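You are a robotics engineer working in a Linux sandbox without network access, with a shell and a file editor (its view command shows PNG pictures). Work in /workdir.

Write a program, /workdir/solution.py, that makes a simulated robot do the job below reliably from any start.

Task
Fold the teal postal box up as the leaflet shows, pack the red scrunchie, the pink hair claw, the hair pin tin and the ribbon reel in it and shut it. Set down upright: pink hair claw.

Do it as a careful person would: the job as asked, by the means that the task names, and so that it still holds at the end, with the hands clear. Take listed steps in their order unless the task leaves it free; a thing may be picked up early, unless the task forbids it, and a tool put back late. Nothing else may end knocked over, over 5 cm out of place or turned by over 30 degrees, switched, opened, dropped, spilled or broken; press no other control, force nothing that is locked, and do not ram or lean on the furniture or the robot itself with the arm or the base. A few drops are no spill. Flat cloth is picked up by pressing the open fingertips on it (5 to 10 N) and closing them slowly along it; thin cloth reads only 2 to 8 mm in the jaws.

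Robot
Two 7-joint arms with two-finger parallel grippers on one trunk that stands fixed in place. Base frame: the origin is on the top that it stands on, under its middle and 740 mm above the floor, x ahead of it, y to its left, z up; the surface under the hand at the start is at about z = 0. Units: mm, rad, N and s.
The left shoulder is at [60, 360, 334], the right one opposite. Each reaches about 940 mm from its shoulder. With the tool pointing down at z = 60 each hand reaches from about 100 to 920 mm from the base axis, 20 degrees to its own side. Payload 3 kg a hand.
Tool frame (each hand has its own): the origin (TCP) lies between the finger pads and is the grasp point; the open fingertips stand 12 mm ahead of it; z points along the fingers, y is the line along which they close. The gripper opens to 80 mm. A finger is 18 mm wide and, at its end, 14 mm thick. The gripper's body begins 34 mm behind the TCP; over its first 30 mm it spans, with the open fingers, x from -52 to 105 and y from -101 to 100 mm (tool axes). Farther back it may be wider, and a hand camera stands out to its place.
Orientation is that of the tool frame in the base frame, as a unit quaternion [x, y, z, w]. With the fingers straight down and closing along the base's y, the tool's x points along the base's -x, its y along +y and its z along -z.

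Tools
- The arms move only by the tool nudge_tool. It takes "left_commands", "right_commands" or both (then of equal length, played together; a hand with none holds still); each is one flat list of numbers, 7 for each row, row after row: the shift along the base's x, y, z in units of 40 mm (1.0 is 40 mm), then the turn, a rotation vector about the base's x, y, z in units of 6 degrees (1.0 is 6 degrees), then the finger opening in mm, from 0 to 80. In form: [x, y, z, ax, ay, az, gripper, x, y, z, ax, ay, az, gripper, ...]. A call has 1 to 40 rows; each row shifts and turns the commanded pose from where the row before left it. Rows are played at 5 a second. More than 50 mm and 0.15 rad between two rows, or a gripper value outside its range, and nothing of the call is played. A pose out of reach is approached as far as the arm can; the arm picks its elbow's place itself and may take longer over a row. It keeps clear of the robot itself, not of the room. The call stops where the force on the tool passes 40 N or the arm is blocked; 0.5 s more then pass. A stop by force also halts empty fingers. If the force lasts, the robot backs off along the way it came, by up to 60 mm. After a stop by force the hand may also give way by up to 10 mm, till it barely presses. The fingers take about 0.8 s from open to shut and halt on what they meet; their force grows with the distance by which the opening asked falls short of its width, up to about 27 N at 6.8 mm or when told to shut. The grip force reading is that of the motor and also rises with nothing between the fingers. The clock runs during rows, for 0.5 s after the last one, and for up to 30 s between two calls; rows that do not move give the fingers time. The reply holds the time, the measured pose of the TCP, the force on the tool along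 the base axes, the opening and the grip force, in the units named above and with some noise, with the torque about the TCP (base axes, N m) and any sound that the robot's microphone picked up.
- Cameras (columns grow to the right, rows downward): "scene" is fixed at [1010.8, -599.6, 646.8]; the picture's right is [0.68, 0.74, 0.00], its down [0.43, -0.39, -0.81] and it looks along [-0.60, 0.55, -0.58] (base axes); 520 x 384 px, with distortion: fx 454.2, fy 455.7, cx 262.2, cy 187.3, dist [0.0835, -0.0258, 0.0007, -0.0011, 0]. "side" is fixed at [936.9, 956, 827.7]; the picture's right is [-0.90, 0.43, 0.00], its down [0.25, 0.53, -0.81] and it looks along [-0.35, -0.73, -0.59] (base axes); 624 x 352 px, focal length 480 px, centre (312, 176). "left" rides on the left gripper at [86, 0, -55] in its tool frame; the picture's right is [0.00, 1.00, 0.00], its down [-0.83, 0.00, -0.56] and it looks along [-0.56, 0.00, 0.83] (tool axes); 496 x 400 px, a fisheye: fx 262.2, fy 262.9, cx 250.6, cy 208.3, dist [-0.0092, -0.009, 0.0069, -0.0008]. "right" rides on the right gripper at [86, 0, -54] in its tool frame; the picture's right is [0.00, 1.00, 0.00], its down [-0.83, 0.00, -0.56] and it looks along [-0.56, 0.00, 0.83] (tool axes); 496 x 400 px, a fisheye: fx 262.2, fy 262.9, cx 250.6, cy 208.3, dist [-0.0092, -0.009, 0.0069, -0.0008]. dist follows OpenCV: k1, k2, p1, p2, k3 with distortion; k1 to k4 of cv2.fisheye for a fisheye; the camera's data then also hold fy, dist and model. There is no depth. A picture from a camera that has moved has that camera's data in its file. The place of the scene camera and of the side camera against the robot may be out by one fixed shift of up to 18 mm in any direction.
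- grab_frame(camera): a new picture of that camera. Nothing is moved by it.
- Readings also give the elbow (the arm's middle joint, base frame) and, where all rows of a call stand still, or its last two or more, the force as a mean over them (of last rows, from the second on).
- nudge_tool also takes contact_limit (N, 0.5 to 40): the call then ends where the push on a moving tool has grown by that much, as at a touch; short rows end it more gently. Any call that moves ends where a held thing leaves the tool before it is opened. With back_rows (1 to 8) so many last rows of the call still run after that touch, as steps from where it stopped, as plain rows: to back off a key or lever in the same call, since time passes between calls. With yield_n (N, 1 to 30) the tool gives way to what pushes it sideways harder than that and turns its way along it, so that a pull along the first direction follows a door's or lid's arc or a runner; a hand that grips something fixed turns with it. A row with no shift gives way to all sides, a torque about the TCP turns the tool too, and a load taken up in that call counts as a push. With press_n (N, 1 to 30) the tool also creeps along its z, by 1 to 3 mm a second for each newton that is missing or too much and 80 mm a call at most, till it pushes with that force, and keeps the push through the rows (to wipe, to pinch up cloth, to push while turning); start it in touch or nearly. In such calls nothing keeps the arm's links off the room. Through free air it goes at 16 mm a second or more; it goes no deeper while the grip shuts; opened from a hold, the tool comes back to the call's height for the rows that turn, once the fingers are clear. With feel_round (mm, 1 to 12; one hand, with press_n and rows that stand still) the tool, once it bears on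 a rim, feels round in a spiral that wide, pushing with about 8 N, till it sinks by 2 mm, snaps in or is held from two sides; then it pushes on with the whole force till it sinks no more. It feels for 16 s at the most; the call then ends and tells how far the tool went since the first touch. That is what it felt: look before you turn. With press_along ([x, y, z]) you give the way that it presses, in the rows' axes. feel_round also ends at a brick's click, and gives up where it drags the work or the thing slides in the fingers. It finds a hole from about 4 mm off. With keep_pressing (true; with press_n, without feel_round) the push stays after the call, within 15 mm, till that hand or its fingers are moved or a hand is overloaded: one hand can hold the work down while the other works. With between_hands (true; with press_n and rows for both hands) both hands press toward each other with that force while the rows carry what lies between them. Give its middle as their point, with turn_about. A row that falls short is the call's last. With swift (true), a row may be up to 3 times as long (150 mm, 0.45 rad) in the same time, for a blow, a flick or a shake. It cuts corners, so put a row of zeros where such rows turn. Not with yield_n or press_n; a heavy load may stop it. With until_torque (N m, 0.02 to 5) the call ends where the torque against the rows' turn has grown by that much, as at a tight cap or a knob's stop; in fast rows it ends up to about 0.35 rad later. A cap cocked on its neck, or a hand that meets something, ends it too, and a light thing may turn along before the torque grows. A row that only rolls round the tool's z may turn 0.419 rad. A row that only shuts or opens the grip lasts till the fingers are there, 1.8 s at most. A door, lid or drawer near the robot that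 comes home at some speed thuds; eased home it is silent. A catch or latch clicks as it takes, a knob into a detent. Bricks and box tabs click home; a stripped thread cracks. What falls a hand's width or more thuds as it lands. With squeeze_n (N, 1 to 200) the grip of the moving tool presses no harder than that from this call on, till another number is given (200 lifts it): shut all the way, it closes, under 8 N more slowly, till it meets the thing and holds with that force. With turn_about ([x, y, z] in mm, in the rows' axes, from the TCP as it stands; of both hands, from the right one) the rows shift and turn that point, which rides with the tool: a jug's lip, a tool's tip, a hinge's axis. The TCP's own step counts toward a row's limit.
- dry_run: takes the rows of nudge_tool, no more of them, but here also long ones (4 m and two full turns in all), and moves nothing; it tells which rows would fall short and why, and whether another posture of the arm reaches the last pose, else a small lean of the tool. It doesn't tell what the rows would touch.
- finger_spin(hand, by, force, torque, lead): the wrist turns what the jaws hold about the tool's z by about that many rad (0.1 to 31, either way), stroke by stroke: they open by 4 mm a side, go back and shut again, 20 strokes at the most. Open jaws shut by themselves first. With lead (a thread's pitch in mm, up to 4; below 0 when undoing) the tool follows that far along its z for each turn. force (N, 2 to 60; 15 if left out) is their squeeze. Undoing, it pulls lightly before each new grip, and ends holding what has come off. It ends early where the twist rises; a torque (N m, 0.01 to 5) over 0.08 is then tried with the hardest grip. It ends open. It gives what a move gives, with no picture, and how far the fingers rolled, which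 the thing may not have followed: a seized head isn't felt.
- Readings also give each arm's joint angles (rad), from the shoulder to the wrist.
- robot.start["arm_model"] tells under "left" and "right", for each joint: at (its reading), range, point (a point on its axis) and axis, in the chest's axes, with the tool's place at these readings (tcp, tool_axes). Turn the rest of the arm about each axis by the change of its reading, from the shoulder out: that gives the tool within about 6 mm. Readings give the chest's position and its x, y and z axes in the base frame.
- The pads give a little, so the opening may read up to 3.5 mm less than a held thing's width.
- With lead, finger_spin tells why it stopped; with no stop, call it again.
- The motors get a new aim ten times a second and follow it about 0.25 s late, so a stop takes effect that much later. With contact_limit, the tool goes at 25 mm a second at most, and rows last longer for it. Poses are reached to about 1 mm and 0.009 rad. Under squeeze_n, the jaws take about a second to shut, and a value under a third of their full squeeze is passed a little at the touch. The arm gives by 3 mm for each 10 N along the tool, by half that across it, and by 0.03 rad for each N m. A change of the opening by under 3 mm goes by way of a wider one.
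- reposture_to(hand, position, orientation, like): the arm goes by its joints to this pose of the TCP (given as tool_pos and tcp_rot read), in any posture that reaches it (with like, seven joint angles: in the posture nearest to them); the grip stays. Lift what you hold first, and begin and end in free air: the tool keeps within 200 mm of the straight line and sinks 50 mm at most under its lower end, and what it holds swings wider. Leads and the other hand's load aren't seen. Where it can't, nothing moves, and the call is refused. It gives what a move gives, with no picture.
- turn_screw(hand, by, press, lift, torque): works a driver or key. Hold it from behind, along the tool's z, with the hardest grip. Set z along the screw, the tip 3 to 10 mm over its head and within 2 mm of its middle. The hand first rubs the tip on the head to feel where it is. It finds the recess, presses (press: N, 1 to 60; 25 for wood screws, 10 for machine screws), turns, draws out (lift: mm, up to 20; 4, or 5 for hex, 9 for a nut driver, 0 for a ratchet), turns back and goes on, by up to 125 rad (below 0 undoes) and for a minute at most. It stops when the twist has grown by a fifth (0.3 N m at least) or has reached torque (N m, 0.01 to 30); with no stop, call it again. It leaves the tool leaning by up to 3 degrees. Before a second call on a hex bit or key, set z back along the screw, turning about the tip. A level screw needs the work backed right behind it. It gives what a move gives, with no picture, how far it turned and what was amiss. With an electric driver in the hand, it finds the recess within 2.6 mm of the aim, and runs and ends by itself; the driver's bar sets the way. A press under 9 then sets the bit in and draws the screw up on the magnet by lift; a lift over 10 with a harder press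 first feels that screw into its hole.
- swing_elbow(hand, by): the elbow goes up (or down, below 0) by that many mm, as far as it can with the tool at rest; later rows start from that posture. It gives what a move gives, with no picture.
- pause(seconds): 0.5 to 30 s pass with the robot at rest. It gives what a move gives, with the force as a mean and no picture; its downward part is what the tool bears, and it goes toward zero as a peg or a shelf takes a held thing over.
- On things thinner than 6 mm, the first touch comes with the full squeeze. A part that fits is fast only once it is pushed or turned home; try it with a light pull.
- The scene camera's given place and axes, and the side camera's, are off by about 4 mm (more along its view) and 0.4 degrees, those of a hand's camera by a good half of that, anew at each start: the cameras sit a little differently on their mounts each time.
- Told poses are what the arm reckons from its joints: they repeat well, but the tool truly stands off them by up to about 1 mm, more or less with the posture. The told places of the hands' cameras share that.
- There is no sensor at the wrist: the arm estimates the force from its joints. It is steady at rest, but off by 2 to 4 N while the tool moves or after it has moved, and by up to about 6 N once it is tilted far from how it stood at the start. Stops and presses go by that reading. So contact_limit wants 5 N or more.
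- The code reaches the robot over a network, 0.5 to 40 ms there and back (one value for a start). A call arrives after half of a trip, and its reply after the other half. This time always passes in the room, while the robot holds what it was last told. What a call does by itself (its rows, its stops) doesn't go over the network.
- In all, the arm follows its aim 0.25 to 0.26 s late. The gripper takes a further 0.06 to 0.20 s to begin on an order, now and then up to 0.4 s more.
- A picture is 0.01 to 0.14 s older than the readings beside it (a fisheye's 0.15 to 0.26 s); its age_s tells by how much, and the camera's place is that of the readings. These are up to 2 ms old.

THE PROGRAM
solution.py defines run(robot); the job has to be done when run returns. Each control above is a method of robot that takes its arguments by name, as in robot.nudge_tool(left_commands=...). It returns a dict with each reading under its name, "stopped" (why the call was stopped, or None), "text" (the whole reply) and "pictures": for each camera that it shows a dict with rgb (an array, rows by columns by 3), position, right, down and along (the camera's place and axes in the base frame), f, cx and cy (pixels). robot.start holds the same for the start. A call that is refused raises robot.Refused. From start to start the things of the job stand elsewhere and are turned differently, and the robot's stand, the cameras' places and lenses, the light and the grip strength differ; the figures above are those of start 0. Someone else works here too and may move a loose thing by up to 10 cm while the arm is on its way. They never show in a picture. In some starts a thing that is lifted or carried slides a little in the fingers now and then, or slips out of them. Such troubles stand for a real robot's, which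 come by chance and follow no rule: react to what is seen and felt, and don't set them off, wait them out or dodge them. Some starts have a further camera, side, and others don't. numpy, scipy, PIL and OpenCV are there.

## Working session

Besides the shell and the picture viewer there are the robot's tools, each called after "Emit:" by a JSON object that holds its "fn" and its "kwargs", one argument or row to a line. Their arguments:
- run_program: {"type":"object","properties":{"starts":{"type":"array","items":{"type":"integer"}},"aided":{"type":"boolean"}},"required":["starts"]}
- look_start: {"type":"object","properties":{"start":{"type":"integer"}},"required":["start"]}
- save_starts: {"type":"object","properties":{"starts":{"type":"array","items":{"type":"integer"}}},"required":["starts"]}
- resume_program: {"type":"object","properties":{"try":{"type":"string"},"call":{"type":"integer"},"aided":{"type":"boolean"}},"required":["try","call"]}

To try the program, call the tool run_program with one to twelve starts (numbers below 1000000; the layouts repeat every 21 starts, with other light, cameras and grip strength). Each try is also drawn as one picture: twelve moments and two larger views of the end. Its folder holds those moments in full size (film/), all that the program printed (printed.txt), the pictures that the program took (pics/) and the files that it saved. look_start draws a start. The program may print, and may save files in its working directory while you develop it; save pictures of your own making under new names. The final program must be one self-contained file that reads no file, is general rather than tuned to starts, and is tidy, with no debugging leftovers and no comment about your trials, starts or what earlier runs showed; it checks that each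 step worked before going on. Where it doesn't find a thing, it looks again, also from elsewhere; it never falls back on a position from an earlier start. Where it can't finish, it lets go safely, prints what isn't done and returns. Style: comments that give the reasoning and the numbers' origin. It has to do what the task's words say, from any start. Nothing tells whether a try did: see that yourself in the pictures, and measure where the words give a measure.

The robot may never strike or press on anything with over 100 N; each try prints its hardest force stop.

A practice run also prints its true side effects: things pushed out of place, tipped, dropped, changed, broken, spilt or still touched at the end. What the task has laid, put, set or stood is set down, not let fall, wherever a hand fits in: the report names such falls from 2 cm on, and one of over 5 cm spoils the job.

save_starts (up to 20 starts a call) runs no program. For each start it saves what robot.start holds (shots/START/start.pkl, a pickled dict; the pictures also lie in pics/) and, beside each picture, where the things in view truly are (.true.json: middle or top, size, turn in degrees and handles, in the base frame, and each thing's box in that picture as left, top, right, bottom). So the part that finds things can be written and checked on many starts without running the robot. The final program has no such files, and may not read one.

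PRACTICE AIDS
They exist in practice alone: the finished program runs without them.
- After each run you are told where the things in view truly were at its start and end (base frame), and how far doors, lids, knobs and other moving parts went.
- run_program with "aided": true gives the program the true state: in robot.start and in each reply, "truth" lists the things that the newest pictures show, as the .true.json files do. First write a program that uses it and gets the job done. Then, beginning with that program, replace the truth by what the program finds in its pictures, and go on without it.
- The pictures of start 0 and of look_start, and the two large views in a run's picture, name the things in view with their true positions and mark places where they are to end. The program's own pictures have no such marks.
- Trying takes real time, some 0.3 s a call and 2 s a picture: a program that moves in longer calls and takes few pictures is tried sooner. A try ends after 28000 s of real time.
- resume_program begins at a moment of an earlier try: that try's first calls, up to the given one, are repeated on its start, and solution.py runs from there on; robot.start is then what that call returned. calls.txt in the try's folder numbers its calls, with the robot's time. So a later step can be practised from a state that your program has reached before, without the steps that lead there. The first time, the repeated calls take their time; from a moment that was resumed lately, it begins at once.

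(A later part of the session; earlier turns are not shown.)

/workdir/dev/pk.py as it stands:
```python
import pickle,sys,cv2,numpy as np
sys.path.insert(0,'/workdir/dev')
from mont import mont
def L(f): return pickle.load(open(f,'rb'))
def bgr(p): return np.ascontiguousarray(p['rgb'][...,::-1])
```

View /workdir/tmp/a.png

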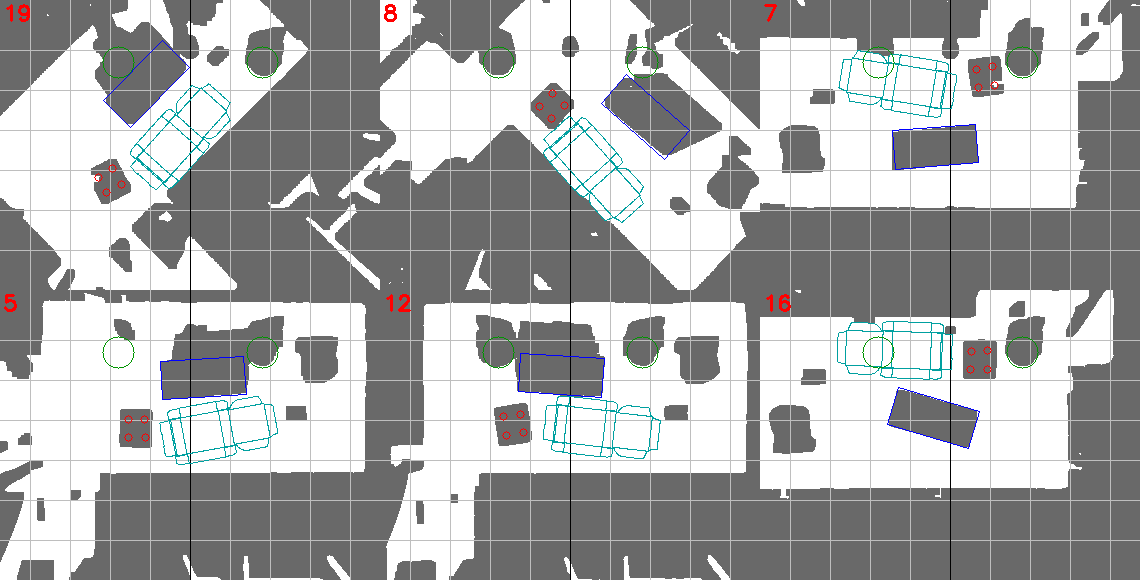

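Emit:
{"fn": "run_program", "kwargs": {
  "starts": [8,19,11,6],
  "aided": true
}}

```text
start 8: the program crashed; ended at 748 s after 368 calls; force stops 2, the hardest at 40 N; side effects: none; picture: runs/087_start8/film.png
truly, at the start (base frame, mm): teal postal box middle [536.0, 65.0, 2.0], turned -48.0 degrees; red scrunchie middle [340.0, -91.0, 14.0], its own corners [[344.0, -119.0, 14.0], [368.0, -91.0, 13.0], [336.0, -62.0, 13.0], [312.0, -87.0, 14.0]], 70% lying open; teal postal box inside top [537.0, 66.0, 3.0], turned -48.0 degrees; pink hair claw middle [282.0, -149.0, 19.0], turned 45.0 degrees; hair pin tin middle [218.0, -86.0, 14.0], turned 45.0 degrees; ribbon reel middle [276.0, -28.0, 15.0], turned 45.0 degrees; teal postal box left lid wing middle [645.0, 305.0, 2.0], turned to 0.0 degrees (shut 90.0, open 0.0); teal postal box left back ear middle [549.0, 232.0, 2.0], turned to 0.0 degrees (shut 90.0, open 0.0); teal postal box lid middle [713.0, 223.0, 2.0], turned to 0.0 degrees (shut 90.0, open 0.0); teal postal box right front ear middle [522.0, -103.0, 2.0], turned to -0.0 degrees (shut 90.0, open 0.0); teal postal box back wall middle [626.0, 146.0, 2.0], turned to -0.0 degrees (shut 90.0, open 0.0); teal postal box lid flap middle [796.0, 297.0, 2.0], turned to 0.0 degrees (shut 90.0, open 0.0); box leaflet middle [331.0, 374.0, 133.0], turned 49.0 degrees; teal postal box left side middle [459.0, 152.0, 2.0], turned to 0.0 degrees (shut 90.0, open 0.0); teal postal box right lid wing middle [786.0, 146.0, 2.0], turned to 0.0 degrees (shut 90.0, open 0.0); teal postal box right side middle [613.0, -22.0, 2.0], turned to -0.0 degrees (shut 90.0, open 0.0)
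truly, at the end (base frame, mm): teal postal box middle [455.0, 14.0, 2.0], turned -42.0 degrees; red scrunchie middle [456.0, -41.0, 12.0], its own corners [[460.0, -69.0, 13.0], [484.0, -41.0, 13.0], [451.0, -12.0, 12.0], [428.0, -37.0, 12.0]], 71% lying open; teal postal box inside top [456.0, 15.0, 3.0], turned -42.0 degrees; pink hair claw middle [403.0, 7.0, 18.0], turned 3.0 degrees; hair pin tin middle [506.0, 14.0, 13.0], turned -27.0 degrees; ribbon reel middle [451.0, 63.0, 14.0], turned 51.0 degrees; teal postal box lid flap middle [532.0, 101.0, 224.0], turned to 80.0 degrees (shut 90.0, open 0.0); teal postal box lid middle [543.0, 113.0, 129.0], turned to 41.5 degrees (shut 90.0, open 0.0); teal postal box left lid wing middle [467.0, 156.0, 133.0], turned to 93.9 degrees (shut 90.0, open 0.0); teal postal box right lid wing middle [595.0, 41.0, 133.0], turned to 92.4 degrees (shut 90.0, open 0.0); teal postal box wall top middle [392.0, -56.0, 51.0], turned to 87.7 degrees (shut 90.0, open 0.0); teal postal box inner wall middle [395.0, -53.0, 27.0], turned to 91.5 degrees (shut 90.0, open 0.0); teal postal box front wall middle [390.0, -59.0, 26.0], turned to 89.4 degrees (shut 90.0, open 0.0); teal postal box back wall middle [530.0, 98.0, 19.0], turned to 46.7 degrees (shut 90.0, open 0.0); teal postal box left back ear middle [468.0, 125.0, 26.0], turned to 92.3 degrees (shut 90.0, open 0.0); teal postal box right front ear middle [439.0, -98.0, 27.0], turned to 89.6 degrees (shut 90.0, open 0.0)
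truly, parts that move: teal postal box left lid wing turns from 90 (shut) to 0 (open) degrees: 0 at the start, -0.1 to 157.6 on the way, 93.9 at the end; teal postal box left back ear turns from 90 (shut) to 0 (open) degrees: 0 at the start, -8.7 to 162.1 on the way, 92.3 at the end; teal postal box lid turns from 90 (shut) to 0 (open) degrees: 0 at the start, -0.1 to 75.8 on the way, 41.5 at the end; teal postal box right front ear turns from 90 (shut) to 0 (open) degrees: -0 at the start, -12.3 to 148 on the way, 89.6 at the end; teal postal box back wall turns from 90 (shut) to 0 (open) degrees: -0 at the start, -2.2 to 46.7 on the way, 46.7 at the end; teal postal box lid flap turns from 90 (shut) to 0 (open) degrees: 0 at the start, 0 to 134.7 on the way, 80 at the end; teal postal box left side turns from 90 (shut) to 0 (open) degrees: 0 at the start, 0 to 139.8 on the way, 90.9 at the end; teal postal box right lid wing turns from 90 (shut) to 0 (open) degrees: 0 at the start, 0 to 155.1 on the way, 92.4 at the end
ms.move(other, at_front(-110, 50), at_front(-110, 66), at_front(-81, 66), step=4)
    ~~~~~~~~~^^^^^^^^^^^^^^^^^^^^^^^^^^^^^^^^^^^^^^^^^^^^^^^^^^^^^^^^^^^^^^^^^^^^^^^^^^
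  File "solution.py", line 210, in move
    self.play({hand: poses}, **options)
    ~~~~~~~~~^^^^^^^^^^^^^^^^^^^^^^^^^^
  File "solution.py", line 195, in play
    self.play(rest, step, 0, free, carrying, restarts - bool(ended), **options)
    ~~~~~~~~~^^^^^^^^^^^^^^^^^^^^^^^^^^^^^^^^^^^^^^^^^^^^^^^^^^^^^^^^^^^^^^^^^^
  File "solution.py", line 195, in play
    self.play(rest, step, 0, free, carrying, restarts - bool(ended), **options)
    ~~~~~~~~~^^^^^^^^^^^^^^^^^^^^^^^^^^^^^^^^^^^^^^^^^^^^^^^^^^^^^^^^^^^^^^^^^^
  File "solution.py", line 195, in play
    self.play(rest, step, 0, free, carrying, restarts - bool(ended), **options)
    ~~~~~~~~~^^^^^^^^^^^^^^^^^^^^^^^^^^^^^^^^^^^^^^^^^^^^^^^^^^^^^^^^^^^^^^^^^^
  [Previous line repeated 1 more time]
  File "solution.py", line 185, in play
    raise Halted(ended[0])
<run_path>.Halted: the arm can: row 1 (row 1: the arm would meet the other arm; short by 4.0 mm and 0.0 rad)

During handling of the above exception, another exception occurred:

Traceback (most recent call last):
  File "solution.py", line 1601, in run
    job.insist(*s)
    ~~~~~~~~~~^^^^
  File "solution.py", line 787, in insist
    self.look(self.box.front_hand)
    ~~~~~~~~~^^^^^^^^^^^^^^^^^^^^^
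  File "solution.py", line 749, in look
    view = self.view_box(eye, self.spin_of(eye), v, height)
  File "solution.py", line 724, in view_box
    self.arms.hover({hand: eye, other: self.parked(other)}, self.headroom())
    ~~~~~~~~~~~~~~~^^^^^^^^^^^^^^^^^^^^^^^^^^^^^^^^^^^^^^^^^^^^^^^^^^^^^^^^^
  File "solution.py", line 226, in hover
    self.play({hand: [a, *[kept_off(ARM_FEET[hand], a.blend(b, i / legs)) for i in range(1, legs)], b]
    ~~~~~~~~~^^^^^^^^^^^^^^^^^^^^^^^^^^^^^^^^^^^^^^^^^^^^^^^^^^^^^^^^^^^^^^^^^^^^^^^^^^^^^^^^^^^^^^^^^
  File "solution.py", line 185, in play
    raise Halted(ended[0])
<run_path>.Halted: the arm can: row 10 (row 10: joint 1, 5, 6 at its end (1 is at the shoulder); short by 11.0 mm and 0.052 rad)

start 19: the program ran to its end; ended at 1101 s after 487 calls; force stops 1, the hardest at 40 N; side effects: none; picture: runs/087_start19/film.png
truly, at the start (base frame, mm): teal postal box middle [490.0, -102.0, 2.0], turned 48.0 degrees; red scrunchie middle [670.0, -343.0, 14.0], its own corners [[698.0, -348.0, 14.0], [678.0, -317.0, 13.0], [641.0, -339.0, 13.0], [657.0, -369.0, 14.0]], 73% lying open; teal postal box inside top [489.0, -101.0, 3.0], turned 48.0 degrees; pink hair claw middle [708.0, -416.0, 19.0], turned 118.0 degrees; hair pin tin middle [628.0, -458.0, 14.0], turned 118.0 degrees; ribbon reel middle [590.0, -385.0, 15.0], turned 118.0 degrees; teal postal box right side middle [567.0, -16.0, 2.0], turned to 0.0 degrees (shut 90.0, open 0.0); teal postal box right back ear middle [477.0, 65.0, 2.0], turned to 0.0 degrees (shut 90.0, open 0.0); teal postal box right front ear middle [658.0, -98.0, 2.0], turned to -0.0 degrees (shut 90.0, open 0.0); teal postal box back wall middle [400.0, -21.0,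 2.0], turned to -0.0 degrees (shut 90.0, open 0.0); teal postal box front wall middle [580.0, -183.0, 2.0], turned to -0.0 degrees (shut 90.0, open 0.0); teal postal box wall top middle [601.0, -202.0, 2.0], turned to -0.0 degrees (shut 90.0, open 0.0); teal postal box right lid wing middle [382.0, 138.0, 2.0], turned to 0.0 degrees (shut 90.0, open 0.0); teal postal box left side middle [412.0, -189.0, 2.0], turned to 0.0 degrees (shut 90.0, open 0.0); teal postal box inner wall middle [621.0, -220.0, 2.0], turned to 0.0 degrees (shut 90.0, open 0.0); order tray middle [649.0, -401.0, 6.0], turned 118.0 degrees
truly, at the end (base frame, mm): teal postal box middle [603.0, -175.0, 2.0], turned 46.0 degrees; red scrunchie middle [658.0, -180.0, 12.0], its own corners [[660.0, -207.0, 13.0], [686.0, -181.0, 12.0], [655.0, -150.0, 12.0], [630.0, -173.0, 12.0]], 71% lying open; teal postal box inside top [602.0, -174.0, 3.0], turned 46.0 degrees; pink hair claw middle [607.0, -228.0, 18.0], turned 91.0 degrees; hair pin tin middle [606.0, -126.0, 13.0], turned 127.0 degrees; ribbon reel middle [556.0, -176.0, 14.0], turned 46.0 degrees; teal postal box lid middle [598.0, -170.0, 47.0], turned to 94.5 degrees (shut 90.0, open 0.0); teal postal box back wall middle [533.0, -107.0, 26.0], turned to 87.6 degrees (shut 90.0, open 0.0); teal postal box left back ear middle [492.0, -155.0, 26.0], turned to 89.4 degrees (shut 90.0, open 0.0); teal postal box wall top middle [670.0, -240.0, 51.0], turned to 90.2 degrees (shut 90.0, open 0.0); teal postal box right back ear middle [581.0, -64.0, 26.0], turned to 89.5 degrees (shut 90.0, open 0.0); teal postal box left lid wing middle [540.0, -233.0, 28.0], turned to 93.5 degrees (shut 90.0, open 0.0); teal postal box right lid wing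 middle [660.0, -110.0, 28.0], turned to 92.7 degrees (shut 90.0, open 0.0); teal postal box left side middle [539.0, -240.0, 26.0], turned to 89.7 degrees (shut 90.0, open 0.0); teal postal box right side middle [667.0, -109.0, 26.0], turned to 89.8 degrees (shut 90.0, open 0.0); teal postal box inner wall middle [667.0, -237.0, 26.0], turned to 88.9 degrees (shut 90.0, open 0.0)
truly, parts that move: teal postal box right side turns from 90 (shut) to 0 (open) degrees: 0 at the start, 0 to 139 on the way, 89.8 at the end; teal postal box right back ear turns from 90 (shut) to 0 (open) degrees: 0 at the start, -9.2 to 162 on the way, 89.5 at the end; teal postal box right front ear turns from 90 (shut) to 0 (open) degrees: -0 at the start, -0.7 to 147.8 on the way, 89.6 at the end; teal postal box back wall turns from 90 (shut) to 0 (open) degrees: -0 at the start, -0.6 to 87.9 on the way, 87.6 at the end; teal postal box front wall turns from 90 (shut) to 0 (open) degrees: -0 at the start, -4.1 to 90.5 on the way, 89.4 at the end; teal postal box wall top turns from 90 (shut) to 0 (open) degrees: -0 at the start, -0.3 to 97.5 on the way, 90.2 at the end; teal postal box right lid wing turns from 90 (shut) to 0 (open) degrees: 0 at the start, 0 to 155.7 on the way, 92.7 at the end; teal postal box left side turns from 90 (shut) to 0 (open) degrees: 0 at the start, 0 to 139.6 on the way, 89.7 at the end
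folding the near wing: stopped in row 8 (right hand): the arm was blocked; the commanded pose is now the measured one
shutting the lid: the arm can: row 10 (row 10: the arm is stretched; short by 21.0 mm and 0.0 rad)
shutting the lid: the arm can: row 10 (row 10: the arm is stretched; short by 22.0 mm and 0.0 rad)
shutting the lid: the arm can: row 10 (row 10: the arm is stretched; short by 21.0 mm and 0.0 rad)
shutting the lid: the arm can: row 10 (row 10: the arm is stretched; short by 20.0 mm and 0.0 rad)
shutting the lid: the arm can: row 10 (row 10: the arm is stretched; short by 21.0 mm and 0.0 rad)
shutting the lid: the arm can: row 10 (row 10: the arm is stretched; short by 21.0 mm and 0.0 rad)
FAILED shutting the lid did not work

start 11: the program ran to its end; ended at 911 s after 438 calls; force stops 5, the hardest at 43 N; side effects: none; picture: runs/087_start11/film.png
truly, at the start (base frame, mm): teal postal box middle [503.0, 98.0, 2.0], turned 25.0 degrees; red scrunchie middle [484.0, -251.0, 14.0], its own corners [[504.0, -271.0, 14.0], [506.0, -235.0, 13.0], [463.0, -231.0, 13.0], [459.0, -264.0, 14.0]], 71% lying open; teal postal box inside top [502.0, 100.0, 3.0], turned 25.0 degrees; pink hair claw middle [472.0, -332.0, 19.0], turned 82.0 degrees; hair pin tin middle [383.0, -319.0, 14.0], turned 82.0 degrees; ribbon reel middle [395.0, -238.0, 15.0], turned 82.0 degrees; teal postal box front wall middle [555.0, -11.0, 2.0], turned to -0.0 degrees (shut 90.0, open 0.0); teal postal box wall top middle [567.0, -36.0, 2.0], turned to -0.0 degrees (shut 90.0, open 0.0); teal postal box right front ear middle [660.0, 37.0, 2.0], turned to -0.0 degrees (shut 90.0, open 0.0); teal postal box right side middle [608.0, 148.0, 2.0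], turned to 0.0 degrees (shut 90.0, open 0.0); teal postal box inner wall middle [578.0, -61.0, 2.0], turned to 0.0 degrees (shut 90.0, open 0.0); teal postal box left front ear middle [450.0, -62.0, 2.0], turned to -0.0 degrees (shut 90.0, open 0.0); teal postal box left side middle [398.0, 49.0, 2.0], turned to 0.0 degrees (shut 90.0, open 0.0); teal postal box back wall middle [451.0, 208.0, 2.0], turned to -0.0 degrees (shut 90.0, open 0.0); teal postal box right back ear middle [556.0, 257.0, 2.0], turned to 0.0 degrees (shut 90.0, open 0.0); teal postal box left back ear middle [346.0, 158.0, 2.0], turned to 0.0 degrees (shut 90.0, open 0.0)
truly, at the end (base frame, mm): teal postal box middle [530.0, -29.0, 2.0], turned 2.0 degrees; red scrunchie middle [569.0, -69.0, 12.0], its own corners [[587.0, -48.0, 13.0], [551.0, -47.0, 12.0], [550.0, -91.0, 12.0], [583.0, -93.0, 12.0]], 72% lying open; teal postal box inside top [530.0, -28.0, 3.0], turned 2.0 degrees; pink hair claw middle [495.0, -70.0, 18.0], turned 47.0 degrees; hair pin tin middle [563.0, 5.0, 13.0], turned 77.0 degrees; ribbon reel middle [491.0, 4.0, 14.0], turned -176.0 degrees; teal postal box lid middle [529.0, -22.0, 48.0], turned to 93.9 degrees (shut 90.0, open 0.0); teal postal box wall top middle [533.0, -123.0, 51.0], turned to 90.1 degrees (shut 90.0, open 0.0); teal postal box left lid wing middle [444.0, -29.0, 29.0], turned to 94.7 degrees (shut 90.0, open 0.0); teal postal box right lid wing middle [616.0, -22.0, 29.0], turned to 91.8 degrees (shut 90.0, open 0.0); teal postal box lid flap middle [533.0, -115.0, 25.0], turned to 85.9 degrees (shut 90.0, open 0.0); teal postal box inner wall middle [533.0, -119.0, 26.0], turned to 89.1 degrees (shut 90.0, open 0.0); teal postal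 box front wall middle [533.0, -126.0, 26.0], turned to 89.4 degrees (shut 90.0, open 0.0); teal postal box left side middle [438.0, -33.0, 26.0], turned to 90.2 degrees (shut 90.0, open 0.0); teal postal box right side middle [621.0, -26.0, 26.0], turned to 90.1 degrees (shut 90.0, open 0.0); teal postal box back wall middle [526.0, 68.0, 26.0], turned to 87.6 degrees (shut 90.0, open 0.0)
truly, parts that move: teal postal box front wall turns from 90 (shut) to 0 (open) degrees: -0 at the start, -0.1 to 90.6 on the way, 89.4 at the end; teal postal box wall top turns from 90 (shut) to 0 (open) degrees: -0 at the start, -0.3 to 98 on the way, 90.1 at the end; teal postal box right front ear turns from 90 (shut) to 0 (open) degrees: -0 at the start, -16.7 to 147.6 on the way, 89.6 at the end; teal postal box right side turns from 90 (shut) to 0 (open) degrees: 0 at the start, 0 to 142.1 on the way, 90.1 at the end; teal postal box inner wall turns from 90 (shut) to 0 (open) degrees: 0 at the start, 0 to 107 on the way, 89.1 at the end; teal postal box left front ear turns from 90 (shut) to 0 (open) degrees: -0 at the start, -0.8 to 148 on the way, 89.6 at the end; teal postal box left side turns from 90 (shut) to 0 (open) degrees: 0 at the start, 0 to 138.6 on the way, 90.2 at the end; teal postal box back wall turns from 90 (shut) to 0 (open) degrees: -0 at the start, -1 to 87.6 on the way, 87.6 at the end
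moving the flat box into reach: stopped in row 9 (left hand): the force on the tool passed its limit at 40 N (the readings are from after the stop); the commanded pose is now the measured one
raising the far side: stopped in row 6 (right hand): the force on the tool passed its limit at 43 N (the readings are from after the stop); the commanded pose is now the measured one
raising the near side: stopped in row 5 (right hand): the force on the tool passed its limit at 40 N (the readings are from after the stop); the commanded pose is now the measured one

start 6: the program crashed; ended at 471 s after 218 calls; force stops 4, the hardest at 40 N; side effects: none; picture: runs/087_start6/film.png
truly, at the start (base frame, mm): teal postal box middle [65.0, -174.0, 2.0], turned -175.0 degrees; red scrunchie middle [98.0, 132.0, 14.0], its own corners [[76.0, 148.0, 14.0], [79.0, 112.0, 13.0], [122.0, 114.0, 13.0], [121.0, 148.0, 14.0]], 72% lying open; teal postal box inside top [66.0, -176.0, 3.0], turned -175.0 degrees; pink hair claw middle [98.0, 214.0, 19.0], turned -90.0 degrees; hair pin tin middle [188.0, 214.0, 14.0], turned -90.0 degrees; ribbon reel middle [188.0, 132.0, 15.0], turned -90.0 degrees; box leaflet middle [408.0, -185.0, 133.0], turned -81.0 degrees
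truly, at the end (base frame, mm): teal postal box middle [482.0, 29.0, 2.0], turned 180.0 degrees; red scrunchie middle [93.0, 133.0, 14.0], its own corners [[70.0, 149.0, 14.0], [73.0, 112.0, 13.0], [117.0, 116.0, 13.0], [115.0, 150.0, 14.0]], 71% lying open; teal postal box inside top [482.0, 27.0, 3.0], turned 180.0 degrees; pink hair claw middle [90.0, 215.0, 19.0], turned -89.0 degrees; hair pin tin middle [180.0, 216.0, 14.0], turned -89.0 degrees; ribbon reel middle [182.0, 135.0, 15.0], turned -89.0 degrees; teal postal box lid middle [481.0, -209.0, 2.0], turned to 0.0 degrees (shut 90.0, open 0.0); teal postal box lid flap middle [480.0, -320.0, 2.0], turned to 0.1 degrees (shut 90.0, open 0.0); teal postal box left lid wing middle [587.0, -213.0, 2.0], turned to 1.4 degrees (shut 90.0, open 0.0); teal postal box right lid wing middle [375.0, -211.0, 6.0], turned to 13.3 degrees (shut 90.0, open 0.0); teal postal box right back ear middle [418.0, -66.0, 25.0], turned to 86.8 degrees (shut 90.0, open 0.0); teal postal box back wall middle [482.0, -93.0, 2.0], turned to -0.0 degrees (shut 90.0, open 0.0); teal postal box left back ear middle [546.0, -66.0, 26.0], turned to 87.2 degrees (shut 90.0, open 0.0); teal postal box right side middle [391.0, 29.0, 26.0], turned to 91.1 degrees (shut 90.0, open 0.0); teal postal box left side middle [574.0, 28.0, 26.0], turned to 89.3 degrees (shut 90.0, open 0.0); teal postal box right front ear middle [421.0, 122.0, 26.0], turned to 89.6 degrees (shut 90.0, open 0.0)
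truly, parts that move: teal postal box left side turns from 90 (shut) to 0 (open) degrees: 0 at the start, -0.2 to 140.9 on the way, 89.3 at the end; teal postal box left back ear turns from 90 (shut) to 0 (open) degrees: 0 at the start, -13.2 to 147.3 on the way, 87.2 at the end; teal postal box left front ear turns from 90 (shut) to 0 (open) degrees: -0 at the start, -13.2 to 147.6 on the way, 89.6 at the end; teal postal box left lid wing turns from 90 (shut) to 0 (open) degrees: 0 at the start, 0 to 1.4 on the way, 1.4 at the end; teal postal box back wall turns from 90 (shut) to 0 (open) degrees: -0 at the start, -0.7 to 0.2 on the way, -0 at the end; teal postal box front wall turns from 90 (shut) to 0 (open) degrees: -0 at the start, -0.1 to 90.6 on the way, 89.4 at the end; teal postal box wall top turns from 90 (shut) to 0 (open) degrees: -0 at the start, -0.3 to 98.5 on the way, 89.7 at the end; teal postal box inner wall turns from 90 (shut) to 0 (open) degrees: 0 at the start, 0 to 107.7 on the way, 89.5 at the end
ep(*arguments):
       ~~~~^^^^^^^^^^^^
  File "solution.py", line 1173, in fold_wing
    self.lift_edge(hand, (WING_U * side, middle - 7 * side * way, 0), (side, 0, 0), WING, spin, push=14)
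    ~~~~~~~~~~~~~~^^^^^^^^^^^^^^^^^^^^^^^^^^^^^^^^^^^^^^^^^^^^^^^^^^^^^^^^^^^^^^^^^^^^^^^^^^^^^^^^^^^^^^
  File "solution.py", line 923, in lift_edge
    arms.press(hand, 9, -ray(0), settle=3)
    ~~~~~~~~~~^^^^^^^^^^^^^^^^^^^^^^^^^^^^
  File "solution.py", line 214, in press
    self.move(hand, *(poses or [self.aim[hand]]), settle=settle, press_n=force,
    ~~~~~~~~~^^^^^^^^^^^^^^^^^^^^^^^^^^^^^^^^^^^^^^^^^^^^^^^^^^^^^^^^^^^^^^^^^^
              press_along=[float(x) for x in along], **options)
              ^^^^^^^^^^^^^^^^^^^^^^^^^^^^^^^^^^^^^^^^^^^^^^^^^
  File "solution.py", line 210, in move
    self.play({hand: poses}, **options)
    ~~~~~~~~~^^^^^^^^^^^^^^^^^^^^^^^^^^
  File "solution.py", line 185, in play
    raise Halted(ended[0])
<run_path>.Halted: stopped in row 4 (left hand): the force on the tool passed its limit at 40 N (the readings are from after the stop); the commanded pose is now the measured one

During handling of the above exception, another exception occurred:

Traceback (most recent call last):
  File "solution.py", line 1601, in run
    job.insist(*s)
    ~~~~~~~~~~^^^^
  File "solution.py", line 787, in insist
    self.look(self.box.front_hand)
    ~~~~~~~~~^^^^^^^^^^^^^^^^^^^^^
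  File "solution.py", line 749, in look
    view = self.view_box(eye, self.spin_of(eye), v, height)
  File "solution.py", line 724, in view_box
    self.arms.hover({hand: eye, other: self.parked(other)}, self.headroom())
    ~~~~~~~~~~~~~~~^^^^^^^^^^^^^^^^^^^^^^^^^^^^^^^^^^^^^^^^^^^^^^^^^^^^^^^^^
  File "solution.py", line 226, in hover
    self.play({hand: [a, *[kept_off(ARM_FEET[hand], a.blend(b, i / legs)) for i in range(1, legs)], b]
    ~~~~~~~~~^^^^^^^^^^^^^^^^^^^^^^^^^^^^^^^^^^^^^^^^^^^^^^^^^^^^^^^^^^^^^^^^^^^^^^^^^^^^^^^^^^^^^^^^^
  File "solution.py", line 185, in play
    raise Halted(ended[0])
<run_path>.Halted: the arm can: row 4 (row 4: the arm would meet the other arm; short by 23.0 mm and 0.017 rad)
```

```bash
cd /workdir; cat dev/brief; for s in 8 19 11 6; do echo "== $s"; grep -E "STOP|TXT|PRINT|BAD|elbow|lid search|wing|flap|back " runs/087_start$s/log.txt | cut -c1-170 | uniq | head -42; done
```

```text
cd /workdir/runs; r=${1:--}; [ $r = - ] && r=$(ls | tail -1 | cut -c1-3); for d in $r*; do echo "== $d"; grep -v "^  elbow\|would fall short\|  cal \|^PRINT.*stopped in" $d/log.txt | python3 -c "
import sys,re
o=''
for l in sys.stdin:
    m=re.match(r'#(\d+) t\d+ (\w)\w+:(\w+) (\S+) box (\S+) (\S+) (\S+)(?: err (\S+) (\S+) \S+)? (.*)',l); g=re.match(r'#(\d+) t\d+ .*?(\w+) \[.*moved (\d+)',l)
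    if m and 'BAD' not in l and max(abs(float(m[8] or 0)),abs(float(m[9] or 0)))<4.5: o+='%s%s:%s '%(m[2],m[1],(m[3][-5:]+' ' if m[2]=='l' and not m[10].strip() else '')+m[10].strip()+(' @%s,%s'%(m[5],m[6]) if m[2]=='l' else ''))
    elif g and int(g[3])<10: o+='%s:%s '%(g[1],g[2][:5])
    else: o+='\n'+l.strip().replace('out of reach, approached as far as the arm can: ','')[:160]+'\n'
print(o.replace('\n\n','\n').strip())"; done
== 8
  STOP 37 stopped in row 2 (left hand): the force on the tool passed its limit at 40 N 
  STOP 93 stopped in row 6 (left hand): the force on the tool passed its limit at 40 N 
  TXT 160 heard: click, click
#177 t381 glance:fold_wing 0.72 box 459 14 -41.7 err 0.6 1.2 0.0 wing 1/0 
#194 t405 glance:fold_over 0.65 box 465 11 -41.4 err 2.6 1.3 0.3 wing 28/28 
#203 t432 look:fold_wing 0.77 box 461 14 -42.0 err 0.7 -0.6 0.2 wing 94/94 
#207 t438 glance:fold_wing 0.75 box 460 15 -42.4 err -0.2 -0.0 -0.1 wing 0/1 
#224 t463 glance:fold_over 0.66 box 460 16 -42.2 err 1.7 0.5 0.4 wing 37/36 
#233 t489 look:fold_wing 0.77 box 457 14 -41.8 err 0.9 -4.0 0.9 wing 97/93 
#236 t496 glance:fold_flap 0.88 box 460 17 -42.6 err 1.1 0.4 0.2 flap 3/0 
#248 t512 glance:fold_over 0.81 box 462 18 -42.5 err 1.8 1.5 0.2 flap 22/20 
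#257 t540 look:fold_flap 0.84 box 460 15 -42.4 err 2.4 -2.0 0.3 flap 76/80 
#277 t627 look:raise_back 0.81 box 458 15 -42.3 err 1.3 -2.1 0.4 back 37/41 
#279 t629 look:all_packed 0.82 box 458 14 -42.4 err 1.2 -2.6 0.3 back 36/41 
  STOP 293 stopped in row 5 (right hand): the force on the tool changed by as much as was asked; the commanded pose now lies on the row's line, as far along as the tool g
  elbow 319 right [ 0.  -0.1  0.8] [ 0.5 -0.1  0.4  0. ] 1.5s
  STOP 348 stopped in row 5 (right hand): the force on the tool changed by as much as was asked; the commanded pose now lies on the row's line, as far along as the tool g
#354 t715 look:all_packed 0.85 box 457 14 -42.2 err 0.7 -3.2 0.4 back 38/41 
  TXT 361 right hand out of reach, approached as far as the arm can: row 12 (row 12: the arm would meet the other arm; short by 3.0 mm and 0.0 rad)
  TXT 362 right hand out of reach, approached as far as the arm can: row 1 (row 1: the arm would meet the other arm; short by 4.0 mm and 0.0 rad)
  TXT 363 right hand out of reach, approached as far as the arm can: row 1 (row 1: the arm would meet the other arm; short by 4.0 mm and 0.0 rad)
  TXT 364 right hand out of reach, approached as far as the arm can: row 1 (row 1: the arm would meet the other arm; short by 4.0 mm and 0.0 rad)
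  TXT 365 right hand out of reach, approached as far as the arm can: row 1 (row 1: the arm would meet the other arm; short by 4.0 mm and 0.0 rad)
PRINT shutting the lid: the arm can: row 1 (row 1: the arm would meet the other arm; short by 4.0 mm and 0.0 rad)
  TXT 367 right hand out of reach, approached as far as the arm can: row 4 (row 4: the arm would meet the other arm; short by 13.0 mm and 0.0 rad)
  TXT 368 right hand out of reach, approached as far as the arm can: row 10 (row 10: joint 1, 5, 6 at its end (1 is at the shoulder); short by 11.0 mm and 0.052 rad)
== 19
  elbow 79 right [-0.1 -0.1  0.8] [ 0.3 -0.1  0.4 -0. ] 1.4s
  STOP 88 stopped in row 6 (left hand): the force on the tool passed its limit at 40 N 
  TXT 158 heard: click, click
#178 t396 glance:fold_wing 0.64 box 596 -173 45.5 err -0.8 0.7 -0.0 wing 0/0 
#195 t421 glance:fold_over 0.70 box 598 -172 45.4 err 0.3 0.2 0.2 wing 27/26 
  STOP 196 stopped in row 8 (right hand): the arm was blocked
  TXT 196 the right forearm leant on something, up to 11 N
PRINT folding the near wing: stopped in row 8 (right hand): the arm was blocked; the commanded pose is now the measured one
  elbow 200 left [-0.6  0.1  0.8] [-0.1  0.1  0.4 -0. ] 1.5s
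  elbow 201 right [-0.6  0.5  1.2] [ 0.1  0.2  0.3 -0.1] 2.1s
#206 t441 glance:fold_wing 0.75 box 597 -173 45.3 err -0.5 0.9 -0.1 wing 27/26 
#210 t446 glance:fold_over 0.74 box 596 -175 44.9 err -2.8 0.7 -0.4 wing 28/26 
  TXT 211 the right forearm leant on something, up to 4 N
#219 t474 look:fold_wing 0.76 box 599 -173 45.4 err 0.0 -0.3 0.1 wing 93/94 
#223 t482 glance:fold_wing 0.74 box 599 -173 45.7 err -0.1 0.6 0.3 wing 0/1 
#235 t499 glance:fold_over 0.53 box 599 -171 45.7 err 0.8 0.8 0.1 wing 21/20 
#244 t527 look:fold_wing 0.79 box 600 -173 46.0 err 0.5 -0.8 0.3 wing 97/93 
#247 t534 glance:fold_flap 1.00 box 599 -173 45.7 err -0.3 -0.8 -0.0 flap 2/0 
#259 t550 glance:fold_over 0.93 box 602 -175 45.5 err -0.6 -0.6 -0.2 flap 19/17 
  elbow 268 left [-0.2  0.5  1.1] [ 0.4  0.3  0.4 -0.1] 2.0s
#269 t581 look:fold_flap 0.91 box 603 -176 45.5 err -0.8 -2.4 -0.1 flap 77/80 
  elbow 289 right [-0.5  0.4  1.1] [ 0.1  0.2  0.3 -0.1] 2.1s
#290 t672 look:raise_back 0.83 box 604 -177 45.1 err -0.8 -2.4 -0.3 back 35/41 
#292 t673 look:all_packed 0.81 box 604 -177 45.1 err -0.8 -1.6 -0.3 back 36/41 
  STOP 306 stopped in row 5 (right hand): the force on the tool changed by as much as was asked; the commanded pose now lies on the row's line, as far along as the tool g
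#366 t759 look:all_packed 0.87 box 604 -178 45.5 err -1.4 -2.3 0.1 back 38/41 
  lid search 88.0
  TXT 382 left hand out of reach, approached as far as the arm can: row 10 (row 10: the arm is stretched; short by 21.0 mm and 0.0 rad)
PRINT shutting the lid: the arm can: row 10 (row 10: the arm is stretched; short by 21.0 mm and 0.0 rad)
  lid search 90.0
  TXT 402 left hand out of reach, approached as far as the arm can: row 10 (row 10: the arm is stretched; short by 22.0 mm and 0.0 rad)
PRINT shutting the lid: the arm can: row 10 (row 10: the arm is stretched; short by 22.0 mm and 0.0 rad)
  lid search 88.0
  TXT 422 left hand out of reach, approached as far as the arm can: row 10 (row 10: the arm is stretched; short by 21.0 mm and 0.0 rad)
PRINT shutting the lid: the arm can: row 10 (row 10: the arm is stretched; short by 21.0 mm and 0.0 rad)
  lid search 90.0
  TXT 442 left hand out of reach, approached as far as the arm can: row 10 (row 10: the arm is stretched; short by 20.0 mm and 0.0 rad)
PRINT shutting the lid: the arm can: row 10 (row 10: the arm is stretched; short by 20.0 mm and 0.0 rad)
  lid search 88.0
  TXT 462 left hand out of reach, approached as far as the arm can: row 10 (row 10: the arm is stretched; short by 21.0 mm and 0.0 rad)
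PRINT shutting the lid: the arm can: row 10 (row 10: the arm is stretched; short by 21.0 mm and 0.0 rad)
  lid search 90.0
== 11
  STOP 11 stopped in row 9 (left hand): the force on the tool passed its limit at 40 N 
PRINT moving the flat box into reach: stopped in row 9 (left hand): the force on the tool passed its limit at 40 N (the readings are from after the stop); the commanded p
  STOP 57 stopped in row 6 (right hand): the force on the tool passed its limit at 43 N 
PRINT raising the far side: stopped in row 6 (right hand): the force on the tool passed its limit at 43 N (the readings are from after the stop); the commanded pose is no
  STOP 82 stopped in row 8 (left hand): the force on the tool passed its limit at 40 N 
  STOP 88 stopped in row 5 (right hand): the force on the tool passed its limit at 40 N 
PRINT raising the near side: stopped in row 5 (right hand): the force on the tool passed its limit at 40 N (the readings are from after the stop); the commanded pose is n
  TXT 110 left hand out of reach, approached as far as the arm can: row 6 (row 6: the arm would meet the robot's body; short by 4.0 mm and 0.0 rad)
  TXT 115 left hand out of reach, approached as far as the arm can: row 4 (row 4: the arm would meet the robot's body; short by 2.0 mm and 0.0 rad)
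  TXT 120 left hand out of reach, approached as far as the arm can: row 3 (row 3: the arm would meet the robot's body; short by 1.0 mm and 0.0 rad)
  elbow 144 right [-0.9  0.8  1.2] [-0.1  0.4  0.4 -0.2] 2.1s
  TXT 219 heard: click, click
#239 t505 glance:fold_wing 0.74 box 524 -27 2.4 err 0.5 1.5 0.0 wing 0/0 
  STOP 248 stopped in row 11 (left hand): the force on the tool passed its limit at 40 N 
#258 t532 glance:fold_over 0.72 box 533 -28 2.3 err 1.7 -0.6 0.3 wing 24/24 
  elbow 267 left [-0.5 -0.1  0.9] [-0.1 -0.1  0.6 -0.1] 1.5s
#268 t562 look:fold_wing 0.74 box 532 -28 2.4 err 1.2 -0.3 0.3 wing 95/95 
#272 t570 glance:fold_wing 0.72 box 530 -28 2.2 err -0.3 0.0 0.0 wing 0/1 
#289 t595 glance:fold_over 0.70 box 528 -25 2.3 err -1.1 0.6 0.0 wing 25/24 
#298 t622 look:fold_wing 0.78 box 531 -29 3.1 err 1.7 -3.6 0.5 wing 96/92 
#301 t629 glance:fold_flap 0.80 box 530 -25 2.8 err 1.0 0.7 0.2 flap 3/0 
#313 t646 glance:fold_over 0.75 box 531 -25 2.7 err 1.7 0.7 0.3 flap 20/17 
  elbow 322 left [-1.  -0.1  1.5] [-0.  -0.   0.4 -0.2] 3.4s
#323 t678 look:fold_flap 0.85 box 530 -30 2.6 err -0.3 -4.0 0.2 flap 74/80 
#343 t764 look:raise_back 0.85 box 529 -31 3.0 err -1.1 -1.2 0.0 back 37/41 
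#345 t766 look:all_packed 0.83 box 529 -31 2.8 err -1.0 -1.5 -0.1 back 37/41 
#419 t859 look:all_packed 0.84 box 530 -33 2.9 err 0.1 -3.3 -0.0 back 37/41 
  elbow 434 right [-1.  -0.1  1.1] [-0.4 -0.   0.5  0. ] 1.9s
  lid search 90.0
  lid search 86.0
== 6
  elbow 48 left [0.  0.3 0.9] [ 0.7  0.2  0.2 -0.3] 1.8s
  STOP 87 stopped in row 4 (left hand): the force on the tool passed its limit at 40 N 
  STOP 89 stopped in row 1 (right hand): the force on the tool passed its limit at 40 N 
  STOP 92 stopped in row 5 (left hand): the force on the tool passed its limit at 40 N 
  TXT 94 right hand out of reach, approached as far as the arm can: row 6 (row 6: the arm would meet the robot's body; short by 4.0 mm and 0.0 rad)
  TXT 99 right hand out of reach, approached as far as the arm can: row 10 (row 10: the arm would meet the robot's body; short by 4.0 mm and 0.0 rad)
  STOP 178 stopped in row 6 (left hand): the held thing left the tool
  TXT 186 heard: click, click
#203 t446 glance:fold_wing 0.85 box 481 28 179.5 err 1.1 0.6 -0.1 wing 0/1 
  STOP 215 stopped in row 4 (left hand): the force on the tool passed its limit at 40 N 
PRINT folding the near wing: stopped in row 4 (left hand): the force on the tool passed its limit at 40 N (the readings are from after the stop); the commanded pose is no
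  TXT 218 left hand out of reach, approached as far as the arm can: row 4 (row 4: the arm would meet the other arm; short by 23.0 mm and 0.017 rad)
```

```bash
cd /workdir && cat dev/h.py dev/near.py; python3 dev/near.py 087_start19 195 196 211 212; python3 dev/h.py 087_start19 194 197; python3 dev/near.py 087_start11 110 115;  python3 dev/near.py 087_start8 361
```

```text
import sys,glob; sys.path.insert(0,'/workdir/dev')
from pk import *; import numpy as np
a=sys.argv[1:]; run=sorted(glob.glob('/workdir/runs/%s*'%('' if a[0]=='-' else a[0])))[-1]
def H(f):
    f=open(f,'rb')
    while f.peek(1): yield pickle.load(f)
for n,d in H(run+'/hist.pkl'):
    if int(a[1])<=n<=int(a[2]):
        print(n,'t%.1f'%d['t'],*[f"{h[0]} {d[h+'_tool_pos']} f{d[h+'_force']} g{d[h+'_grip_width']}" for h in (a[3:] or ('left','right'))])
import sys,glob; sys.path.insert(0,'/workdir/dev')
from pk import *; from kin import *
np.set_printoptions(precision=2,suppress=True,linewidth=200)
a=sys.argv[1:]; run=sorted(glob.glob('/workdir/runs/%s*'%a[0]))[-1]
def H(f):
    f=open(f,'rb')
    while f.peek(1): yield pickle.load(f)
st=L('/workdir/shots/0/start.pkl'); K={h:Kin(st,h) for h in('left','right')}
for n,d in H(run+'/hist.pkl'):
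    if str(n) in a[1:]:
        B={h:Body(K[h],np.array(d[h+'_joint angles']),d[h+'_grip_width']) for h in K}
        l,r=B['left'],B['right']; D=np.linalg.norm(l.X[:,None,:3]-r.X[:,:3],axis=2)-l.X[:,3:]-r.X[:,3]; i,j=np.unravel_index(D.argmin(),D.shape)
        print(n,'arms %.0f'%D.min(),l.X[i].round(),r.X[j].round(),'self %.0f %.0f'%(l.selfd(),r.selfd()),'xmax',[(b.M[(b.M[:,0]+b.M[:,3]).argmax()]).round() for b in(l,r)])
        print('  ',d['left_joint angles'],d['right_joint angles']); print('  ',[x[:300] for x in d['text'].split('\n') if 'short' in x or 'stopped' in x or 'leant' in x])
196 arms 120 [411.  90. 242.  58.] [331. -70. 161.  18.] self 310 90 xmax [array([581.,  15., 109.,   0.]), array([ 431., -194.,   65.,    0.])]
   [-0.15, 0.717, 0.67, 2.241, -0.183, 0.445, -1.765] [0.82, 0.38, -0.29, 2.831, -0.538, -0.304, 0.302]
   ['the right forearm leant on something, up to 11 N', 'stopped in row 8 (right hand): the arm was blocked; the commanded pose is now the measured one']
211 arms 112 [419.  64. 248.  58.] [328. -69. 150.  18.] self 315 92 xmax [array([581.,  17., 108.,   0.]), array([ 427., -195.,   54.,    0.])]
   [0.072, 0.625, 0.49, 2.244, 0.195, 0.445, -2.037] [0.803, 0.419, -0.232, 2.834, -0.405, -0.332, 0.216]
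   ['the right forearm leant on something, up to 4 N']
212 arms 100 [419.  64. 248.  58.] [339. -58. 150.  18.] self 315 106 xmax [array([581.,  17., 108.,   0.]), array([ 438., -185.,   55.,    0.])]
   [0.072, 0.625, 0.49, 2.244, 0.195, 0.445, -2.037] [0.771, 0.419, -0.199, 2.793, -0.419, -0.288, 0.232]
   []
194 t420.9 l [466.9, 43.6, 17.2] f[3.5, 5.6, 15.4] g79.8 r [324.2, -104.5, 86.7] f[1.2, -0.1, -1.6] g0.0
196 t423.2 l [466.9, 43.7, 17.5] f[-1.9, 1.2, 2.6] g80.1 r [350.1, -132.1, 27.6] f[-0.1, -0.6, -2.5] g0.0
197 t426.1 l [466.9, 43.6, 17.5] f[-1.2, 0.4, 1.3] g80.1 r [349.9, -131.4, 113.2] f[0.2, -1.2, -2.1] g14.0
110 arms -9 [426.  56. 227.  54.] [511.  -1. 239.  58.] self 251 416 xmax [array([537.,  47.,  89.,   0.]), array([707.,  11.,  68.,   0.])]
   [0.56, 0.468, 0.098, 2.431, -0.197, 0.246, -2.281] [0.129, 0.944, 0.552, 1.627, -0.494, 0.86, -2.29]
   ["left hand out of reach, approached as far as the arm can: row 6 (row 6: the arm would meet the robot's body; short by 4.0 mm and 0.0 rad)"]
115 arms -10 [427.  55. 222.  54.] [511.  -1. 238.  58.] self 252 416 xmax [array([536.,  47.,  83.,   0.]), array([707.,  11.,  66.,   0.])]
   [0.565, 0.482, 0.094, 2.424, -0.195, 0.246, -2.281] [0.129, 0.946, 0.552, 1.627, -0.494, 0.86, -2.29]
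   ["left hand out of reach, approached as far as the arm can: row 4 (row 4: the arm would meet the robot's body; short by 2.0 mm and 0.0 rad)"]
361 arms 5 [377.   8. 327.  58.] [ 382. -110.  303.   58.] self 307 172 xmax [array([545., -38., 189.,   0.]), array([ 454., -140.,  110.,    0.])]
   [0.311, 0.387, 0.414, 2.285, 0.417, 0.553, -1.969] [1.23, 0.295, -0.415, 2.51, 2.756, 0.276, -2.698]
   ['right hand out of reach, approached as far as the arm can: row 12 (row 12: the arm would meet the other arm; short by 3.0 mm and 0.0 rad)']
```

```bash
cd /workdir && python3 dev/h.py 087_start11 9 11 left; python3 dev/h.py 087_start11 44 57 right; python3 dev/h.py 087_start11 76 88; python3 dev/h.py 087_start6 207 215 left
```

```text
9 t16.0 l [358.6, 324.3, 22.6] f[2.4, 0.8, 0.6] g0.0
10 t17.9 l [358.6, 324.3, 17.8] f[-0.7, 1.5, 9.7] g0.0
11 t20.1 l [426.6, 320.6, 19.6] f[2.1, 0.0, 2.1] g0.0
44 t83.0 r [649.1, 40.6, 96.9] f[-0.6, -0.5, -0.1] g0.0
45 t84.4 r [649.0, 40.8, 96.8] f[-0.8, -0.3, -0.2] g0.0
46 t86.1 r [649.0, 40.8, 97.0] f[-0.2, -0.5, -0.5] g0.0
47 t87.2 r [672.9, 42.7, 14.7] f[-1.7, 0.2, 0.3] g0.0
48 t89.3 r [671.8, 42.4, 10.7] f[-0.8, -0.2, 1.1] g0.0
49 t90.7 r [671.9, 42.5, 11.6] f[-1.2, -1.1, -0.1] g0.0
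50 t92.0 r [668.4, 40.5, 13.7] f[9.9, 0.5, -2.8] g0.0
51 t93.3 r [667.2, 39.4, 14.2] f[15.0, -0.4, -1.5] g0.0
52 t96.1 r [646.2, 39.3, 50.0] f[8.6, -1.7, 2.8] g0.0
53 t97.0 r [667.8, 43.8, 37.4] f[-1.6, -1.1, -0.1] g0.0
54 t98.7 r [672.8, 41.9, 11.4] f[-0.1, 0.3, 1.2] g0.0
55 t100.0 r [668.9, 41.9, 11.3] f[7.6, 4.2, -4.7] g0.0
56 t101.4 r [668.7, 41.8, 11.4] f[17.1, 8.2, -7.2] g0.0
57 t103.1 r [668.4, 42.5, 16.0] f[-0.5, 0.4, -1.6] g0.0
76 t152.4 l [385.3, 52.4, 97.3] f[1.5, 1.3, 0.0] g0.0 r [575.3, 18.5, 97.9] f[-0.1, -1.7, -1.5] g80.0
78 t153.7 l [385.4, 52.8, 97.4] f[0.9, 0.9, 0.2] g0.0 r [575.5, 20.3, 18.5] f[-1.4, -1.9, -0.1] g80.0
79 t155.0 l [385.4, 52.7, 97.4] f[1.2, 1.0, 0.2] g0.0 r [575.8, 20.1, 16.5] f[-3.1, -1.5, 7.4] g79.8
80 t156.9 l [385.3, 52.7, 97.5] f[1.2, 0.9, -0.3] g0.0 r [575.9, 20.2, 16.2] f[-1.5, -6.3, 20.1] g79.8
81 t158.1 l [364.4, 52.1, 14.8] f[1.9, 1.8, 1.1] g0.0 r [575.9, 20.2, 16.2] f[-1.7, -5.6, 20.3] g79.8
82 t160.2 l [364.4, 50.9, 12.2] f[1.6, 0.7, 0.3] g0.0 r [575.8, 20.5, 16.6] f[-0.4, -0.6, 0.6] g80.0
83 t162.2 l [364.5, 50.8, 12.3] f[1.6, 0.5, 0.1] g0.0 r [576.6, 21.4, 16.4] f[-7.7, -4.8, 20.3] g80.0
84 t163.3 l [364.3, 51.2, 12.2] f[3.3, -0.4, 5.5] g0.0 r [576.7, 21.5, 16.4] f[-7.0, -4.9, 19.8] g80.0
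85 t164.6 l [364.0, 51.6, 12.6] f[2.1, 0.8, 0.3] g0.0 r [576.8, 21.5, 16.4] f[-6.4, -4.9, 20.2] g80.0
86 t165.9 l [370.3, 51.9, 12.8] f[-6.8, 0.8, 3.0] g0.0 r [578.5, 21.7, 16.2] f[-1.8, -2.1, 17.7] g80.0
87 t167.3 l [373.8, 52.2, 12.8] f[-14.7, 3.0, 4.6] g0.0 r [581.3, 21.4, 16.1] f[3.7, -0.7, 15.8] g80.0
88 t168.8 l [376.1, 53.3, 16.4] f[1.4, 0.3, 0.9] g0.0 r [582.5, 21.0, 16.4] f[-1.4, -1.8, 0.6] g80.0
207 t451.6 l [338.3, -212.5, 14.8] f[0.7, 0.0, 2.1] g0.0
208 t453.8 l [336.6, -212.2, 11.8] f[2.3, 0.7, 3.5] g0.0
209 t455.1 l [336.1, -212.0, 12.9] f[1.8, -0.5, -0.2] g0.0
210 t456.4 l [341.7, -212.6, 12.3] f[-8.7, 0.5, 1.8] g0.0
211 t457.7 l [343.7, -213.1, 12.4] f[-12.2, 0.3, 1.9] g0.0
212 t460.4 l [361.1, -212.1, 41.5] f[0.3, -0.7, 0.8] g0.0
213 t461.3 l [337.3, -212.8, 42.8] f[0.5, 0.0, 0.8] g0.0
214 t463.2 l [336.9, -212.2, 12.0] f[0.4, 1.3, 1.0] g0.0
215 t464.4 l [343.5, -212.2, 12.0] f[0.7, -0.4, -0.8] g0.0
```

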